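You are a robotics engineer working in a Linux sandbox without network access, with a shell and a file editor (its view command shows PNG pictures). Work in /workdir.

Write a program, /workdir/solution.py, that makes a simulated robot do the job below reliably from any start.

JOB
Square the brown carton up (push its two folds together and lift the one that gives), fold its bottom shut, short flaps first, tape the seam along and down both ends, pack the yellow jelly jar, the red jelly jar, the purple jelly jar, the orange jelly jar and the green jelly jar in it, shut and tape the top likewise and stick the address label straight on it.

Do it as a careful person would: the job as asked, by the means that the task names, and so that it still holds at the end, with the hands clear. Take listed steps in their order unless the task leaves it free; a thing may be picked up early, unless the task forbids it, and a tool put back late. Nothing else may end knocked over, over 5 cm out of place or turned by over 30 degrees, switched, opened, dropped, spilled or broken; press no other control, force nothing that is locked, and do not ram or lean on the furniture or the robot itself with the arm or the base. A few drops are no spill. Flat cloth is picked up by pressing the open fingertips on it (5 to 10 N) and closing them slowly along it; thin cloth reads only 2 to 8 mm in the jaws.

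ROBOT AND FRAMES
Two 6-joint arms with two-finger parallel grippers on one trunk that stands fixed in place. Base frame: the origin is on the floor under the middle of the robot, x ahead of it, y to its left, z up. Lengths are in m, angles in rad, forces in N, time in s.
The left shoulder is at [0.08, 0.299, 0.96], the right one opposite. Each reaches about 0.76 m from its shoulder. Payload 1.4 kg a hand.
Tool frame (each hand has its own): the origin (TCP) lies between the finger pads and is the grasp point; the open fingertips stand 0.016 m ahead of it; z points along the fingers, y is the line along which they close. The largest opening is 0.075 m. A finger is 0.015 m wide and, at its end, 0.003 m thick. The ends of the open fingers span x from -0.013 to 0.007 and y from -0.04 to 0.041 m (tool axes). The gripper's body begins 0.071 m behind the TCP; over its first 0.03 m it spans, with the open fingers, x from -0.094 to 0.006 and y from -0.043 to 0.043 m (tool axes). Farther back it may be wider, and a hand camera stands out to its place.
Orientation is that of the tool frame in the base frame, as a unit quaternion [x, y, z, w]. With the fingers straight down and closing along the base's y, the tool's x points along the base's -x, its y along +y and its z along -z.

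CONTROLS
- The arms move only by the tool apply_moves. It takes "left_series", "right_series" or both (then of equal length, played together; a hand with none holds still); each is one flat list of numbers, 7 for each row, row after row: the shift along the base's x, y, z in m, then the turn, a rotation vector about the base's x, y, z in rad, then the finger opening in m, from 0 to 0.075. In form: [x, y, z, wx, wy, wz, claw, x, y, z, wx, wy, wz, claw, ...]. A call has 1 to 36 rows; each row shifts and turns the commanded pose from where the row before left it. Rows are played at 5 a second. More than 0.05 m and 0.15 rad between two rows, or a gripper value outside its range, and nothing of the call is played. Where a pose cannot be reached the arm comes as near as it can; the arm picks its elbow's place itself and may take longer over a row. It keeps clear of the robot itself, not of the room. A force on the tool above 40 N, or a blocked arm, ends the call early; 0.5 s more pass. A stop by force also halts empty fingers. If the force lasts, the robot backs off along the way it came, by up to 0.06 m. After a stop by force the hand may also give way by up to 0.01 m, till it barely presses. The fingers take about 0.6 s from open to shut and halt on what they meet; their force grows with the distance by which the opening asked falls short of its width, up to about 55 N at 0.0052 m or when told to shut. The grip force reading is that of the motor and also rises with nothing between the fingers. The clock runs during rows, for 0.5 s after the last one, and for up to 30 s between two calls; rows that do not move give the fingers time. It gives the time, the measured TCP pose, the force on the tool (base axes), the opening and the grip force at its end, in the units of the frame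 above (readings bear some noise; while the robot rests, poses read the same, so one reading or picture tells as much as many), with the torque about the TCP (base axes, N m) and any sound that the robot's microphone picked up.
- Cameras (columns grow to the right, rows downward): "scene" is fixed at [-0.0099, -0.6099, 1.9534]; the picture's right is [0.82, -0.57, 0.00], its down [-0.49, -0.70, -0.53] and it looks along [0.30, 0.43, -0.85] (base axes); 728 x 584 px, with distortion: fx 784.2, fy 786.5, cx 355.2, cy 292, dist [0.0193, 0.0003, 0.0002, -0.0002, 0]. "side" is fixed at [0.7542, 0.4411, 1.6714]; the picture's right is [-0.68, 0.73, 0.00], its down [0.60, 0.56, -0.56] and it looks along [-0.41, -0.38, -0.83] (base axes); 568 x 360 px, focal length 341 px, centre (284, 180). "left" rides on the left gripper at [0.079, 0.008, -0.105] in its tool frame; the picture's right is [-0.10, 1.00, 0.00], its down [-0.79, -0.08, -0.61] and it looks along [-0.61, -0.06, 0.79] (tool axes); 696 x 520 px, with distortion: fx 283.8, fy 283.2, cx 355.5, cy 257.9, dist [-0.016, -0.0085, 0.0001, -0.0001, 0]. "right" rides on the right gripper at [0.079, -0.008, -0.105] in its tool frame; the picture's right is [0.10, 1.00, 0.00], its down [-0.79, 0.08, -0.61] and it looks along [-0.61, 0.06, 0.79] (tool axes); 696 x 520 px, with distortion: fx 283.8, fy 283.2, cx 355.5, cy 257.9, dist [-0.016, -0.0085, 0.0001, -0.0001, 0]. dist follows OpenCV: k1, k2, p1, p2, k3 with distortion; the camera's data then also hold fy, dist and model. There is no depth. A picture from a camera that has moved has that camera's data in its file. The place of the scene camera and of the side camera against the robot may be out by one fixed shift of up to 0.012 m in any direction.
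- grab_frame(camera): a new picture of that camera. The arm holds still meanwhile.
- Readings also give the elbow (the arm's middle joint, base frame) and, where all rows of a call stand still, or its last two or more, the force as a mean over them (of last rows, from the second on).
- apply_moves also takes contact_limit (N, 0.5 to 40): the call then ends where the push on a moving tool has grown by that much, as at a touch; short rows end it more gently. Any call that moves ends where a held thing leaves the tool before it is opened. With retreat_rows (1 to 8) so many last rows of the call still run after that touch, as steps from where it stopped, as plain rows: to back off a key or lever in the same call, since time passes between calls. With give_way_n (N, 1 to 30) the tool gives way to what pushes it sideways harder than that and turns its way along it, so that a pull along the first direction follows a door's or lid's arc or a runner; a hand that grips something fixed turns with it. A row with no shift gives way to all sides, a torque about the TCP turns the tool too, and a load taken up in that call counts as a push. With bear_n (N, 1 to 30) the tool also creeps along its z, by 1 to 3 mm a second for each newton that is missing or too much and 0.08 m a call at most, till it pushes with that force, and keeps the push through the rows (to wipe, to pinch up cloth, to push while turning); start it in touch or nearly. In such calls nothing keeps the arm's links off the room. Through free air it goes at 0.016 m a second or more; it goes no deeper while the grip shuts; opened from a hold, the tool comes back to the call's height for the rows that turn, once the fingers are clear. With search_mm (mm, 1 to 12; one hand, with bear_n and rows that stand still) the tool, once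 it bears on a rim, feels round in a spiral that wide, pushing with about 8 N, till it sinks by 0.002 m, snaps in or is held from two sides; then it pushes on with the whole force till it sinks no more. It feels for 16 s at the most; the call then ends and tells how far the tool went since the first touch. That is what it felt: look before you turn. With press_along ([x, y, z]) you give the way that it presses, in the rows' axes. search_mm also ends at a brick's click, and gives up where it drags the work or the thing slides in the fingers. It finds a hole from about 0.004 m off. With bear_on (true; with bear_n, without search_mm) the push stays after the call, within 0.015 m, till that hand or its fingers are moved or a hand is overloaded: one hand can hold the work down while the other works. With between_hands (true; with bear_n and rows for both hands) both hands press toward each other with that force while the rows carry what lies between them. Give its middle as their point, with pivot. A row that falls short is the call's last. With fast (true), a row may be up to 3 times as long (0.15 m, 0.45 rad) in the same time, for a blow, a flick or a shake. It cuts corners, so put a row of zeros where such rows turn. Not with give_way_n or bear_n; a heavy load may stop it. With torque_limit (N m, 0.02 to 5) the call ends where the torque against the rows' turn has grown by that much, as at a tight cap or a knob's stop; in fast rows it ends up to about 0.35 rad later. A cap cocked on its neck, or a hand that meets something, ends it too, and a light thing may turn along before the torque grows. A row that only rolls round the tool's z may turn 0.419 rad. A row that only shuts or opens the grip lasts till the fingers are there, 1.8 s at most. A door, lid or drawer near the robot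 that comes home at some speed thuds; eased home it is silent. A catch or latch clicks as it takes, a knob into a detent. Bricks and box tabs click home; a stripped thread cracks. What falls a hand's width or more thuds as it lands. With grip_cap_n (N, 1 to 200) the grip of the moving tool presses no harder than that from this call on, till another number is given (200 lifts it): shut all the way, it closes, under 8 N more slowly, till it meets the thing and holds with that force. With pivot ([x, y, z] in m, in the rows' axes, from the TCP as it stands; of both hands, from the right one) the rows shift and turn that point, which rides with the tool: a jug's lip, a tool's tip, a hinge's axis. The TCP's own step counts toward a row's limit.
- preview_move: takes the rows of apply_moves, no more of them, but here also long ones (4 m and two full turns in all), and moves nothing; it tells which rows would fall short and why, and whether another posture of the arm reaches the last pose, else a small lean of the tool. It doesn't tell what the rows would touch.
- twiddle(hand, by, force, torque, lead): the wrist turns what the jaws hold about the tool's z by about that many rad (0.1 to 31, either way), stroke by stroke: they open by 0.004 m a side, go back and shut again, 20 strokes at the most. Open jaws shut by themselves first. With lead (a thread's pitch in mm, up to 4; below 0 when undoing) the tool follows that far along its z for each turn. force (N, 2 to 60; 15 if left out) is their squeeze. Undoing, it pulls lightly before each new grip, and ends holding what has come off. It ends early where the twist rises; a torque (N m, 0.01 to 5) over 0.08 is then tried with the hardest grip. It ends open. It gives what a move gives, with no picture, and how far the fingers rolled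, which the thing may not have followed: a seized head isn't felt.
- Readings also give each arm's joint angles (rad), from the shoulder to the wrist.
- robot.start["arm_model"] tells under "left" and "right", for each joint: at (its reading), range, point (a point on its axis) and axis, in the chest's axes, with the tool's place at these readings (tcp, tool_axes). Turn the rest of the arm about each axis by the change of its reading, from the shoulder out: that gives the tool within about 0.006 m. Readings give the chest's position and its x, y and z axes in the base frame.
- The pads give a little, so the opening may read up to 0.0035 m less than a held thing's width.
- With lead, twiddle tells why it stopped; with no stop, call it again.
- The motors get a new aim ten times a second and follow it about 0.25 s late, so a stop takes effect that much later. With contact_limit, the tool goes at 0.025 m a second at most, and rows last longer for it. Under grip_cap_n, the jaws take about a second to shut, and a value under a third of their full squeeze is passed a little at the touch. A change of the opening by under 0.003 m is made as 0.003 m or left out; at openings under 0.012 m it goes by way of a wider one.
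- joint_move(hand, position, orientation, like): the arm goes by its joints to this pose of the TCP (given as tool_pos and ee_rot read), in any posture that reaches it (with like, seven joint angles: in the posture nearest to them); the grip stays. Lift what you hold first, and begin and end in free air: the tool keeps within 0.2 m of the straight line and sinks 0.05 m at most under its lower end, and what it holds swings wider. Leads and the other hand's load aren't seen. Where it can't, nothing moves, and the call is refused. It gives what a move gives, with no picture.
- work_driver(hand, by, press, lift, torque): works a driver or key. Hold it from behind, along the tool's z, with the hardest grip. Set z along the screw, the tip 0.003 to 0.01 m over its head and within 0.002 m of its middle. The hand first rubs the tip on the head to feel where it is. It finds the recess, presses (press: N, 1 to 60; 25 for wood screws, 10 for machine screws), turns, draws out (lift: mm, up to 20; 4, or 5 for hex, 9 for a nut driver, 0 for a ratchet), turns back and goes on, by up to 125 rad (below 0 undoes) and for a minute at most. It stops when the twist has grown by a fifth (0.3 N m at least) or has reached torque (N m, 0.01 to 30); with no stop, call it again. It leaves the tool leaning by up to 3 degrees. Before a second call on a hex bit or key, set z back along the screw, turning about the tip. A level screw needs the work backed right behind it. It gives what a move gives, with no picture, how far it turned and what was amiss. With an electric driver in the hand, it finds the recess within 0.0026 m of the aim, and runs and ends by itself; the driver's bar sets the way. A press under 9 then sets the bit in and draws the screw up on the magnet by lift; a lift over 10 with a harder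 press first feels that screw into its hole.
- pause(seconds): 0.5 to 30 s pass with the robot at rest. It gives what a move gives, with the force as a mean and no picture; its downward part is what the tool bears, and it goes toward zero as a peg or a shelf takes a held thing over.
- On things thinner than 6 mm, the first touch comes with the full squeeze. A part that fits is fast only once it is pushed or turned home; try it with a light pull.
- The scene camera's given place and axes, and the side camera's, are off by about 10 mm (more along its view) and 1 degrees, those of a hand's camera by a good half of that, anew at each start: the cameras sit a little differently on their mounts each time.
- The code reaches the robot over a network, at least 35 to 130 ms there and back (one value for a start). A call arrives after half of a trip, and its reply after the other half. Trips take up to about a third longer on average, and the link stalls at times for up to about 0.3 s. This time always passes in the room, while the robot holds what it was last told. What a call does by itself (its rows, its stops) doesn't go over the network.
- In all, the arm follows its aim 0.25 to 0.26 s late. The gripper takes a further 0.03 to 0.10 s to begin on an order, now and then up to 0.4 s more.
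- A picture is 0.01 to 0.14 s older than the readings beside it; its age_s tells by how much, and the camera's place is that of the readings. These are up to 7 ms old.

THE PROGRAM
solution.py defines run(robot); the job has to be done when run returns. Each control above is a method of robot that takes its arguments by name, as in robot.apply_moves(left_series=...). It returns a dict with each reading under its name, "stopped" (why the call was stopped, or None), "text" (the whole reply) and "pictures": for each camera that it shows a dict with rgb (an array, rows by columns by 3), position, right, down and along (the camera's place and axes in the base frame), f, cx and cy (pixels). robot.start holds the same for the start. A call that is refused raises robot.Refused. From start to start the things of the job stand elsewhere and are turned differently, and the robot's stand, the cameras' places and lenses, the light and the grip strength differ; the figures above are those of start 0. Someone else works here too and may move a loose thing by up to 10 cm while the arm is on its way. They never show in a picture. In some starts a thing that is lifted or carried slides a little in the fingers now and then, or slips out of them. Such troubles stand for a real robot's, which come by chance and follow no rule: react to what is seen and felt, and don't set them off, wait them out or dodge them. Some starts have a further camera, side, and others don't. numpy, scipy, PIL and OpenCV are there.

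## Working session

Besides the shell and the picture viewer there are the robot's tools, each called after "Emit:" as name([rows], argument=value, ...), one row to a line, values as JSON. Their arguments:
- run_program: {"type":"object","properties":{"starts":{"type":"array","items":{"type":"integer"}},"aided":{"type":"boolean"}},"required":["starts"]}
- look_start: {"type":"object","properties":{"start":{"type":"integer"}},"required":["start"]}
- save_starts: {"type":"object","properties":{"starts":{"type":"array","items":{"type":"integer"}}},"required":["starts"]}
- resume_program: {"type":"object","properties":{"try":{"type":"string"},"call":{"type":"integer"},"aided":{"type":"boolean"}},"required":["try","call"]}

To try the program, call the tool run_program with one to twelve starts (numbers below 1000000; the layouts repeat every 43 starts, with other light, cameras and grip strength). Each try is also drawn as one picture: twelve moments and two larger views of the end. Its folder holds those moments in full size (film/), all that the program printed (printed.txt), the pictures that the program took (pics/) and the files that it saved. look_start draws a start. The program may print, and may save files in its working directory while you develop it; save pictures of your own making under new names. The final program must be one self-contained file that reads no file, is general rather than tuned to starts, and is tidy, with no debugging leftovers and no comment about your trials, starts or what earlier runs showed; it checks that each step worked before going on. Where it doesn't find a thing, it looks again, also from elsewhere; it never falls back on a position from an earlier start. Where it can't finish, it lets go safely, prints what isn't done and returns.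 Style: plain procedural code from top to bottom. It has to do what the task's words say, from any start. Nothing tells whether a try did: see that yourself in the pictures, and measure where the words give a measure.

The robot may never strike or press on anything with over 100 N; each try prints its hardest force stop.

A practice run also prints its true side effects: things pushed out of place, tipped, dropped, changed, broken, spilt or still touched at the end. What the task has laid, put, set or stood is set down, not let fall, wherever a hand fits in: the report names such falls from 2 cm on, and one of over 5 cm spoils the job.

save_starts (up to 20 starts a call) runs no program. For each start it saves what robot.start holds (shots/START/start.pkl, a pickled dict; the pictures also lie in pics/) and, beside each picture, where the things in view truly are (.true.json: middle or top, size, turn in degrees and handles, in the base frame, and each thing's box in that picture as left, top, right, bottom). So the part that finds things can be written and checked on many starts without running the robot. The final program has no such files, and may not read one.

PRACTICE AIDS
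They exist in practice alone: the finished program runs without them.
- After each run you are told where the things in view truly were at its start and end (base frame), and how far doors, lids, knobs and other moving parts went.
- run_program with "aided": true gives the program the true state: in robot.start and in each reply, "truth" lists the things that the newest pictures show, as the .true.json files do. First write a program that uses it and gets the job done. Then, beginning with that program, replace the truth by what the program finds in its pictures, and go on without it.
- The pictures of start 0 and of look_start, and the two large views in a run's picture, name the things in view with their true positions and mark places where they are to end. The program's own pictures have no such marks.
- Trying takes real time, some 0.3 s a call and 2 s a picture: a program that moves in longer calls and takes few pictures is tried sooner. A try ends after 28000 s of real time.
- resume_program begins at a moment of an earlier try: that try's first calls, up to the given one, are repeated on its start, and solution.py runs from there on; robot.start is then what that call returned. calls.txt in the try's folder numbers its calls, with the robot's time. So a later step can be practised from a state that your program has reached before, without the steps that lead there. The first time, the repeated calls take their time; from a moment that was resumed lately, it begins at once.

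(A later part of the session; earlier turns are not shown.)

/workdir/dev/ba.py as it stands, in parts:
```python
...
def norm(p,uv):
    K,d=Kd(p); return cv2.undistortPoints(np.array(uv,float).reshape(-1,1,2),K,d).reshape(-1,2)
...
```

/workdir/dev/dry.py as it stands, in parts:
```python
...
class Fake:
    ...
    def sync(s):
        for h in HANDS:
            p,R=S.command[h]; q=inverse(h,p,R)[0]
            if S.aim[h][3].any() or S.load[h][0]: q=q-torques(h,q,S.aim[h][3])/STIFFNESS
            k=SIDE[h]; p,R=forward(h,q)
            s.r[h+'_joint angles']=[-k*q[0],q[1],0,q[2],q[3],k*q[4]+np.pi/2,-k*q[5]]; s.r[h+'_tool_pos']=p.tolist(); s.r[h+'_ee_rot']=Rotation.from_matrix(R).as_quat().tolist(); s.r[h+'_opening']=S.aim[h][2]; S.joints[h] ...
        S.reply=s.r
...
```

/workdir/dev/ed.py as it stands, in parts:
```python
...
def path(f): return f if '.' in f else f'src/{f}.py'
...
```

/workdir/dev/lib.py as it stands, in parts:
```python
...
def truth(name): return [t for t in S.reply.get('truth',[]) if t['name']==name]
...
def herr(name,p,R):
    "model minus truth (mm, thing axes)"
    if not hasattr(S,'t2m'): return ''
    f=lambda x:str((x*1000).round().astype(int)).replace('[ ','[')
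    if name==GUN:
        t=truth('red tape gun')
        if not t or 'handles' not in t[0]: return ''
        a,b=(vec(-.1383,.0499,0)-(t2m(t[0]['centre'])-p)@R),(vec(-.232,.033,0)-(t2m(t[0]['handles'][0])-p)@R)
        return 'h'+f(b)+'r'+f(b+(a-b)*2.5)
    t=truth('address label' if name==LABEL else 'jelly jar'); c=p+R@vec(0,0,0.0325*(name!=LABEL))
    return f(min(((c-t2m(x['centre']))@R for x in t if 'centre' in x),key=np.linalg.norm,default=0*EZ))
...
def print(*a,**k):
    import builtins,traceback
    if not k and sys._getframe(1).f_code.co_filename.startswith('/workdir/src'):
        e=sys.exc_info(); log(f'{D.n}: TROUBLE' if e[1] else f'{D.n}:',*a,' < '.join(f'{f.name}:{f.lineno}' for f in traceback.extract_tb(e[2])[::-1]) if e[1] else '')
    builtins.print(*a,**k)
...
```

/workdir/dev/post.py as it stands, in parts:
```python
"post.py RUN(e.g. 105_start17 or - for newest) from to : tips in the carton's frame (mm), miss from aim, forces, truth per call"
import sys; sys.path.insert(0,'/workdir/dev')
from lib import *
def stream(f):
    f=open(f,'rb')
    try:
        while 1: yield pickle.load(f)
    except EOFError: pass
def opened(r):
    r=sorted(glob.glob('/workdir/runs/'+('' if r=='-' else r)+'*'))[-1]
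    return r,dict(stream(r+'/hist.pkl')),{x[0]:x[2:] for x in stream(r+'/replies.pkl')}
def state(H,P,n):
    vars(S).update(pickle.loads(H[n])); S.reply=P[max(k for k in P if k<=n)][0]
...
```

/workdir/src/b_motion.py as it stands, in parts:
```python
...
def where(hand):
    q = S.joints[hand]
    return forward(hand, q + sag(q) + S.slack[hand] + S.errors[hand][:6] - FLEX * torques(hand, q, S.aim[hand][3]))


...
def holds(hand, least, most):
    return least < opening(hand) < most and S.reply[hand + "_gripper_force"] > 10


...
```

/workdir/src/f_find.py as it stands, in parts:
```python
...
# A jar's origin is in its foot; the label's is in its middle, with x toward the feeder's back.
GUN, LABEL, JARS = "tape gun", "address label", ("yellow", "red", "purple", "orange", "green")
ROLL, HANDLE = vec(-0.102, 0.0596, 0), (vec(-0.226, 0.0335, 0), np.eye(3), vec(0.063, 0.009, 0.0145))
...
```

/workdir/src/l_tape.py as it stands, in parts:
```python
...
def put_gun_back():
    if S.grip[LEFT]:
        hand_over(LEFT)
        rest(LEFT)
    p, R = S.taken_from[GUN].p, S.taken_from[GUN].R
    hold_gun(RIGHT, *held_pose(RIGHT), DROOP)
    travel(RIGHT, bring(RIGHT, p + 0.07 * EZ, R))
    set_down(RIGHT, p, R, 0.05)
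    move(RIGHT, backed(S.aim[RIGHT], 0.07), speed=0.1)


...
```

```bash
cd /workdir; cat > dev/events.py <<'E'
"events.py RUNPREFIX: things that moved while not held, in-hand slides, stops, sounds"
import sys; sys.path.insert(0,'/workdir/dev')
from post import *
for r in sorted(glob.glob(f'/workdir/runs/{sys.argv[1]}*'),key=lambda x:int(x.split('start')[1])):
    r,H,P=opened(os.path.basename(r)+'' ) if 0 else (r,dict(stream(r+'/hist.pkl')),{x[0]:x[2:] for x in stream(r+'/replies.pkl')})
    out=[]; last={}; rel={}
    for n in sorted(P):
        if n not in H: continue
        rep,fn=P[n]; st=pickle.loads(H[n]); held=[g.name for g in st['grip'].values() if g]
        T=[t for t in rep.get('truth',[]) if 'centre' in t and t['name'] in('jelly jar','red tape gun','address label','parcel twine','gift tag box')]
        for t in T:
            c=np.array(t['centre']); key=t['name'].split()[-1]
            if key=='jar': key+=str(t.get('id',t.get('key','')))
            L_=last.setdefault(key,[])
            near=min((np.linalg.norm(c-x) for x in L_),default=0)
            inhand=any(np.linalg.norm(np.array(rep[h+'_tool_pos'])-c)<(0.2 if key=='gun' else 0.08) and 0.015<rep[h+'_opening']<0.054 and rep[h+'_gripper_force']>10 for h in HANDS)
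            if near>0.008 and not inhand and n>40 and fn!='set_down': out.append(f"{n}{fn}:{key}{(c*100).round().astype(int)}t{t.get('tilt',0):.0f}".replace('[ ','['))
            if not inhand: L_.append(c)
        h=str(rep.get('heard',''))
        if h and set(h.replace(',',' ').split())-{'rip','snap'}: out.append(f'{n}{fn}:HEARD {h[:30]}')
        if rep['stopped']: out.append(f"{n}{fn}:STOP {rep['stopped'].split(':')[1][:14]}")
        for k in rep:
            if 'leant' in k or 'reach' in k: out.append(f'{n}{fn}:{k[:22]} {str(rep[k])[:40]}')
    print(os.path.basename(r),' '.join('; '.join(out[:int(os.environ.get('N',14))]).split()))
E
python3 dev/events.py 124; sed -i 's|r=sorted(glob.glob(./workdir/runs/.+(.. if r==.-. else r)+.\*.))\[-1\]|r=sorted(glob.glob("/workdir/runs/"+("*" if r=="-" else r if "start" in r else r+"*")))[-1]|' dev/post.py; grep -n 'r=sorted' dev/post.py
```

```text
124_start0 302travel:STOP the arm was b; 303ease:STOP the arm was b
124_start1 94set_down:HEARD thud; 380hand_over:STOP the arm was b; 381ease:STOP the arm was b; 387travel:STOP the arm was b; 414ease:STOP the arm was b; 420travel:STOP the arm was b; 448back_off:STOP the arm was b; 454travel:STOP the arm was b; 481ease:STOP the arm was b; 487travel:STOP the arm was b; 514ease:STOP the arm was b; 520travel:STOP the arm was b
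124_start3 180back_off:STOP the held thin
124_start5 84travel:gun[56 -23 77]t0; 338back_off:STOP the held thin
124_start8 314back_off:STOP the held thin
124_start12 
124_start19 462travel:STOP the arm was b; 463ease:STOP the arm was b; 469travel:STOP the arm was b; 475travel:STOP the arm was b; 476ease:STOP the arm was b; 482travel:STOP the arm was b; 488travel:STOP the arm was b; 489ease:STOP the arm was b; 495travel:STOP the arm was b; 582travel:STOP the arm was b; 583ease:STOP the arm was b
124_start23 84open_carton:label[58 26 82]t2; 302travel:STOP the arm was b; 335travel:STOP the arm was b; 368travel:STOP the arm was b; 401travel:STOP the arm was b; 428ease:STOP the arm was b
124_start29 53set_down:HEARD thud
124_start35 161open_carton:jar[44 -39 78]t128; 168open_carton:jar[44 -38 78]t142; 169open_carton:jar[44 -41 76]t90; 398settle:jar[42 -52 77]t0; 401travel:jar[40 -52 77]t0; 455put_gun_back:jar[41 -40 76]t90; 455put_gun_back:jar[37 -52 77]t0; 456travel:jar[41 -39 76]t90; 597take_gun:gun[56 -50 77]t0; 597take_gun:STOP the held thin
10:    r=sorted(glob.glob("/workdir/runs/"+("*" if r=="-" else r if "start" in r else r+"*")))[-1]
```

```bash
cd /workdir; for x in "1 86 96" "29 45 56"; do set -- $x; echo == $1; python3 dev/post.py 124_start$1 $2 $3 | cut -c1-100; awk -F: -v a=$2 -v b=$3 '$1+0>=40 && $1+0<=b' runs/124_start$1/log.txt | cut -c1-120 | tail -9; done; python3 - <<'E'
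import sys; sys.path.insert(0,'dev')
from post import *
for s,ns in ((1,range(88,96)),(29,range(47,55))):
    r,H,P=opened(f'124_start{s}')
    for n in ns:
        if n in P:
            state(H,P,n); print(n,P[n][1],where(LEFT)[0],[(t['centre']) for t in truth('jelly jar') if t['centre'][1]>0])
E
```

```text
== 1
86 close L[362 394 47] e[0 1 -1] r0 F[-2 1 1] o49 R[-194 58 255] e[-1 1 0] r0 F[0 0 0] o75 |
87 take_jar L[358 397 138] e[-1 1 -9] r1 F[-7 5 -4] o49 |
88 travel L[327 663 144] e[-1 -4 -3] r1 F[3 0 -2] o49 |
89 set_down L[325 665 62] e[-2 -1 3] r0 F[1 0 -1] o49 |
90 settle L[325 666 59] e[-2 -1 -1] r0 F[-2 -1 -2] o49 |
91 settle L[326 667 57] e[-1 0 -2] r0 F[-1 0 -3] o49 |
92 settle L[328 667 59] e[0 0 -1] r0 F[-1 0 -2] o49 |
93 set_down L[330 667 48] e[3 0 2] r0 F[0 1 -2] o49 |
94 set_down L[326 667 44] e[-1 0 -2] r0 F[-2 0 -1] o70 | thud
95 stand_jar L[331 651 109] e[0 4 -4] r0 F[0 2 -1] o70 |
96 travel L[75 542 256] e[1 2 1] r1 F[1 -1 0] o75 |
56: park yellow left 0 [0.445 0.41 0.735] 1
60: yellow 0.68 0.39
60: thing yellow [4 -1 1]
74: down [-1.7 -0.9 -3. ] [ 0.7 -0.4 0.2] [0 0 1]
77: park red left 16 [0.445 0.51 0.735] 0.8532283483281352
81: red 0.65 0.45
81: thing red [2 -2 1]
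93: down [-2.3 -1.7 -2.3] [-0.8 0.5 -1.6] [-3 0 9]
96: slide [ 0. 0. -30.] 0.85
== 29
45 take_jar L[-121 266 83] e[3 0 4] r1 F[0 0 1] o70 R[-165 -72 255] e[-1 1 0] r1 F[1 2 0] o75 | err[
46 settle L[-124 267 78] e[0 0 -1] r0 F[0 1 -1] o70 | err[-1 -1 2] y-0.3 s0 t0
47 take_jar L[-125 266 49] e[-1 0 0] r0 F[0 0 1] o70 | err[-1 -1 2] y-0.3 s0 t0
48 close L[-124 266 50] e[0 0 1] r0 F[1 0 1] o49 | err[-1 -1 2] y-0.3 s0 t0
49 take_jar L[-127 268 139] e[-3 1 -11] r1 F[-1 1 -3] o49 | err[-1 -1 2] y-0.3 s0 t0
50 travel L[-240 670 146] e[2 -1 -4] r1 F[1 2 0] o49 | err[-1 -1 2] y-0.3 s0 t0 rw2
51 set_down L[-241 672 63] e[1 0 1] r1 F[0 0 -1] o49 | err[-1 -1 2] y-0.3 s0 t0 rw2
52 set_down L[-241 672 50] e[2 1 2] r1 F[1 0 0] o49 | err[-1 -1 2] y-0.3 s0 t0 rw2
53 set_down L[-242 672 49] e[1 1 1] r1 F[-2 -1 1] o70 | err[-1 -1 2] y-0.3 s0 t0 rw2 thud
54 stand_jar L[-243 671 114] e[0 0 -4] r0 F[0 0 -2] o70 | err[-1 -1 2] y-0.3 s0 t0 rw2
55 travel L[-281 469 256] e[2 3 1] r1 F[3 0 2] o75 | err[-1 -1 2] y-0.3 s0 t0 rw2
56 travel L[-131 470 120] e[-2 1 1] r0 F[-6 0 0] o70 R[-166 -72 254] e[-1 0 -1] r1 F[1 1 -1] o75 | e
40: survey 0.7 0.61 0.85 0.72 0.73 0.7 0.77 0.65 0.74 [-2 0 0 -3 2 -2] [-1 0 0 -1 -1 0]
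40: t2m resid [2. 1. 2. 2. 4. 1.]
40: STEP 1 squaring the carton up 76 537
40: park red left 0 [0.37 0.47 0.732] 1
44: red 0.71 0.35
44: thing red [1 0 0]
52: down [-2. -0.4 -2.1] [ 0.6 -0.1 -0.1] [4 -1 -1]
55: park yellow left 0 [0.37 0.31 0.732] 0.8318104199187843
88 travel [0.45  0.502 0.895] [[0.467, 0.404, 0.773], [0.463, 0.503, 0.865], [0.439, 0.305, 0.773]]
89 set_down [0.447 0.504 0.813] [[0.467, 0.404, 0.773], [0.463, 0.505, 0.778], [0.439, 0.305, 0.773]]
90 settle [0.447 0.504 0.809] [[0.467, 0.404, 0.773], [0.462, 0.505, 0.774], [0.439, 0.305, 0.773]]
91 settle [0.447 0.506 0.808] [[0.467, 0.404, 0.773], [0.463, 0.507, 0.773], [0.439, 0.305, 0.773]]
92 settle [0.449 0.506 0.81 ] [[0.467, 0.404, 0.773], [0.465, 0.508, 0.775], [0.439, 0.305, 0.773]]
93 set_down [0.451 0.508 0.799] [[0.467, 0.404, 0.773], [0.467, 0.508, 0.764], [0.439, 0.305, 0.773]]
94 set_down [0.447 0.505 0.794] [[0.467, 0.404, 0.773], [0.46, 0.506, 0.033], [0.439, 0.305, 0.773]]
95 stand_jar [0.458 0.494 0.86 ] [[0.467, 0.404, 0.773], [0.46, 0.506, 0.033], [0.439, 0.305, 0.773]]
47 take_jar [0.396 0.046 0.797] [[0.426, 0.252, 0.772], [0.39, 0.053, 0.772], [0.397, 0.387, 0.772]]
48 close [0.396 0.046 0.798] [[0.426, 0.252, 0.772], [0.39, 0.053, 0.773], [0.397, 0.387, 0.772]]
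49 take_jar [0.394 0.048 0.887] [[0.426, 0.252, 0.772], [0.387, 0.055, 0.862], [0.397, 0.387, 0.772]]
50 travel [0.369 0.466 0.894] [[0.426, 0.252, 0.772], [0.351, 0.474, 0.869], [0.397, 0.387, 0.772]]
51 set_down [0.369 0.467 0.811] [[0.426, 0.252, 0.772], [0.353, 0.476, 0.786], [0.397, 0.387, 0.772]]
52 set_down [0.37  0.468 0.798] [[0.426, 0.252, 0.772], [0.353, 0.476, 0.773], [0.397, 0.387, 0.772]]
53 set_down [0.369 0.468 0.796] [[0.426, 0.252, 0.772], [0.367, 0.818, 0.025], [0.397, 0.387, 0.772]]
54 stand_jar [0.367 0.467 0.862] [[0.426, 0.252, 0.772], [0.367, 0.818, 0.025], [0.397, 0.387, 0.772]]
```

```bash
cd /workdir; for x in "3 130 176" "5 134 156" ; do set -- $x; echo == $1; python3 dev/post.py 124_start$1 $2 $3 | cut -c1-165 | grep -v ' settle ' | sed 's/ r[01] / /g; s/ t90//'; awk -F: -v a=$2 -v b=$3 '$1+0>=a && $1+0<=b' runs/124_start$1/log.txt | grep see | cut -c1-120; done
```

```text
== 3
130 fold L[-63 -83 49] e[0 -2 -1] F[-1 -1 0] o2 R[110 -38 57] e[3 1 -2] F[2 -1 1] o0 | err[-2 0 -1] y-0.1 s-0 t89 fb-8 lb50 rw80
131 fold L[-62 -82 49] e[1 -1 -1] F[-3 1 2] o2 R[86 -39 53] e[1 0 0] F[6 0 0] o0 | err[12 0 0] y0.9 s-13 t89 fb-8 lb50 rb14 rw93
132 fold R[64 -39 42] e[0 0 4] F[4 -1 4] o0 | err[16 0 1] y-0.1 s-13 t89 fb-8 lb50 rb41 rw93
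133 fold L[-62 -83 49] e[0 -2 -1] F[0 0 0] o2 R[52 -38 17] e[1 1 1] F[4 -2 4] o0 | err[8 0 1] y-0.1 s-7 t89 fb-8 lb50 rb76 rw87
134 fold L[-63 -83 49] e[0 -2 -1] F[1 1 1] o2 R[48 -37 -7] e[-1 2 3] F[2 -1 4] o0 | err[9 0 1] y-0.1 s-7 t89 fb-9 lb50 rb103 rw87
135 unfold R[91 3 35] e[-1 -2 -2] F[-1 1 1] o0 | err[8 0 1] y-0.1 s-7 t89 fb-8 lb50 rb58 rw87
136 fold R[82 6 27] e[1 1 2] F[1 0 2] o0 | err[8 0 1] y-0.1 s-7 t89 fb-8 lb50 rb58 rw87
137 fold L[-63 -84 49] e[0 -3 -1] F[-1 0 -1] o2 R[81 6 17] e[4 1 -2] F[4 0 1] o0 | err[6 2 1] y0.9 s-7 t89 fb-8 lb50 rb62 rw87
138 fold R[76 5 12] e[3 0 0] F[2 -1 5] o0 | err[7 2 1] y0.9 s-7 fb-9 lb50 rb73 rw87
139 fold R[70 7 8] e[0 2 5] F[2 1 9] o0 | err[7 2 1] y0.9 s-7 fb-9 lb50 rb84 rw87
140 fold R[70 7 -2] e[0 2 4] F[-1 0 7] o0 | err[7 2 1] y0.9 s0 fb-9 lb50 rb102 rw87
141 ease | err[7 2 1] y0.9 s0 fb-9 lb50 rb102 rw87
142 let_go_of_fl L[-63 -82 49] e[-1 -2 -1] F[0 1 1] o20 | err[6 3 0] y0.9 s0 lb50 rb103 rw87
143 let_go_of_fl L[-65 -91 119] e[-2 1 0] F[0 -2 -3] o20 R[73 4 -8] e[3 -1 -2] F[-1 0 6] o0 | err[-6 8 -5] y-1.1 s0 t88 lb50 rb108 rw87
144 travel L[-46 -29 68] e[2 -1 4] F[0 1 2] o75 R[74 3 -10] e[4 -2 -4] r2 F[0 1 6] o0 | err[-7 10 -5] y-1.1 s0 t88 lb50 rb111 rt2 rw87
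149 fold L[-32 -28 42] e[-3 0 1] F[1 2 1] o75 R[74 6 -19] e[9 -5 -14] r4 F[-1 1 4] o0 | err[-18 4 -2] y-1.0 s3 t88 lb51 rb117 rt4 rw87
150 fold L[-23 -31 35] e[1 -3 0] F[-1 1 1] o75 R[79 5 -27] e[13 -5 -22] r5 F[0 -1 3] o0 | err[-42 4 1] y-4.0 s3 lb50 rb116 rw87
151 fold L[-19 -34 22] e[0 -6 -4] r2 F[-1 1 2] o75 | err[-42 4 1] y-4.0 s2 lb51 rb116 rw87
152 fold L[-18 -33 16] e[-1 -5 0] F[-1 1 5] o75 | err[-42 4 1] y-4.0 s2 lb65 rb116 rw87
153 fold L[-18 -32 12] e[-3 -4 6] F[0 1 10] o75 R[78 6 -27] e[13 -4 -22] r5 F[-1 1 4] o0 | err[-42 2 1] y-4.0 s2 lb76 rb116 rw87
154 straddle_sho L[-15 -32 11] e[-11 -4 8] r2 F[-3 -3 6] o75 | err[-42 2 1] y-4.0 s2 lb76 rb116 rw87
155 straddle_sho L[-15 -31 3] e[-13 -3 8] r3 F[-1 -3 8] o75 | err[-42 2 1] y-4.0 s2 lb77 rb116 rw87
161 ease R[67 9 -8] e[1 -2 -2] F[2 -2 -1] o0 | err[-41 1 1] y-4.0 s2 lb86 rb98 rw87
162 straddle_sho R[151 18 58] e[1 -2 -2] F[-1 -1 -2] o40 | err[-41 1 1] y-4.0 s2 lb86 rb92 rw87
170 travel L[-54 -28 0] e[-10 -1 5] r3 F[-2 0 9] o75 R[124 76 63] e[3 -1 0] F[0 -4 -1] o40 | err[-1 3 1] y0.2 s2 lb88 rb69 rw87
171 pinch_flap R[77 76 47] e[4 -1 0] F[1 -2 0] o40 | err[-1 3 1] y0.2 s2 lb88 rb69 rw87
173 close | err[-2 3 1] y0.2 s2 lb88 rb69 rw87
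174 turn_far_fla L[-50 -23 1] e[-6 4 6] r2 F[-1 1 8] o75 R[72 64 45] e[-2 3 2] r3 F[-2 5 5] o3 | err[-4 1 1] y1.2 s-3 bb15 lb88 rb70 rw92
175 turn_far_fla L[-48 -27 2] e[-4 -1 7] F[-1 -2 10] o75 R[74 55 49] e[0 7 13] r8 F[7 4 14] o10 | err[-7 6 1] y3.2 s-3 t88 bb17 lb88 rb71 rw93
176 ease L[-49 -28 3] e[-5 -2 8] r2 F[0 -3 4] o75 R[73 54 49] e[-1 6 12] r7 F[7 2 12] o10 | err[-6 6 1] y2.2 s-3 t88 bb17 lb88 rb72 rw93
148: see 0.43 (0.411,0.026) t0 y-117 s90 [ 52 105 -7 4] | err[-3 3 -5] y-0.0 s2 t88 lb50 rb112 rt2 rw87
166: see 0.38 (0.413,0.041) t0 y-111 s90 [94 92 -1 1] | err[-56 2 1] y1.8 s2 t90 lb87 rb69 rw87
169: see 0.50 (0.394,-0.010) t0 y-113 s90 [91 83 -1 0] | err[-1 3 1] y0.2 s2 t90 lb88 rb69 rw87
== 5
134 travel L[-57 -82 49] e[-1 -1 -1] F[-1 0 1] o2 R[133 -39 62] e[0 0 1] F[0 -1 2] o0 | err[-2 1 0] y-0.6 s0 t89 bb-4 fb-8 lb50 rw81
135 fold R[109 -40 56] e[3 -1 -2] F[3 1 2] o0 | err[-2 1 0] y-0.6 s0 t89 bb-4 fb-8 lb50 rw81
136 fold L[-56 -83 49] e[0 -1 -1] F[-3 0 1] o2 R[86 -40 54] e[2 -1 1] F[5 -1 2] o0 | err[8 1 0] y-0.6 s-9 t89 bb-4 fb-8 lb50 rb15 rw90
137 fold L[-56 -82 49] e[0 -1 -1] F[-3 -2 0] o2 R[64 -39 41] e[0 0 4] F[6 -1 4] o0 | err[5 1 0] y-0.6 s-6 bb-4 fb-8 lb50 rb44 rw87
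138 fold R[52 -40 18] e[1 -1 2] F[3 0 6] o0 | err[3 1 0] y-0.6 s-5 bb-6 fb-8 lb50 rb75 rw86
139 fold R[48 -40 -5] e[0 -1 5] F[0 1 6] o0 | err[5 1 0] y-0.6 s-6 bb-6 fb-8 lb50 rb102 rw87
140 unfold R[91 3 36] e[-1 -2 -2] F[-2 0 1] o0 | err[1 1 0] y-0.6 s-3 bb-6 fb-8 lb50 rb62 rw84
141 fold R[83 6 27] e[1 1 3] F[1 0 1] o0 | err[1 1 0] y-0.6 s-3 bb-6 fb-8 lb50 rb62 rw84
142 fold L[-56 -83 49] e[0 -2 -1] F[-1 -1 0] o2 R[80 4 18] e[3 -1 -1] F[4 -1 2] o0 | err[2 2 0] y-0.6 s-3 t89 bb-6 fb-7 lb50 rb64 rw85
143 fold R[74 4 13] e[2 -1 1] F[2 1 6] o0 | err[4 2 0] y-0.6 s-5 bb-6 fb-8 lb50 rb74 rw86
144 fold L[-55 -82 49] e[0 -1 -1] F[0 1 0] o2 R[71 5 9] e[1 0 6] F[1 1 10] o0 | err[5 2 0] y-0.6 s-6 bb-6 fb-8 lb50 rb81 rw87
145 fold R[70 4 -2] e[0 -1 4] F[-1 0 8] o0 | err[5 2 0] y-0.6 s0 bb-6 fb-8 lb50 rb103 rw87
146 ease | err[5 2 0] y-0.6 s0 bb-6 fb-8 lb50 rb103 rw87
147 let_go_of_fl L[-55 -80 50] e[1 1 0] F[0 0 -1] o20 R[71 3 -4] e[2 -2 2] F[-1 1 7] o0 | err[2 2 -2] y-0.6 s0 bb-6 lb50 rb104 rw87
148 let_go_of_fl L[-57 -92 118] e[-1 -1 -1] F[0 -2 -3] o20 R[74 1 -8] e[5 -4 -3] r2 F[0 0 6] o0 | err[-11 9 -6] y-1.6 s0 t88 bb-6 lb50 rb109 rt2 rw87
149 travel L[-46 -29 66] e[2 -1 3] F[1 -1 2] o75 R[76 -1 -11] e[6 -6 -6] r2 F[-1 0 6] o0 | err[-12 12 -5] y-3.6 s0 t88 bb-6 lb50 rb112 rt4 rw87
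153: see 0.38 (0.407,0.015) t-0 y-118 s87 [58 99 -7 -4] | err[2 6 -6] y-2.4 s-0 t88 bb-6 lb50 rb112 rt4 rw87
156: see 0.35 (0.406,0.012) t-0 y-120 s92 [35 99 -7 -3] | err[0 7 -8] y-4.7 s5 t88 bb-6 lb50 rb114 rt4 rw87
156: TROUBLE shut and tape: the carton is not to be seen see_carton:60 < straddle_short_flaps:143 < fold_short_flaps:73 
```

```bash
cd /workdir && wc -l src/*
```

```text
   247 src/a_base.py
   284 src/b_motion.py
   103 src/c_room.py
    33 src/d_carton.py
   174 src/e_see.py
   186 src/f_find.py
    59 src/g_plan.py
    69 src/h_look.py
   201 src/i_open.py
   198 src/j_close.py
    80 src/k_carry.py
   214 src/l_tape.py
    37 src/m_turn.py
   140 src/n_jars.py
    77 src/o_label.py
   144 src/p_job.py
  2246 total
```

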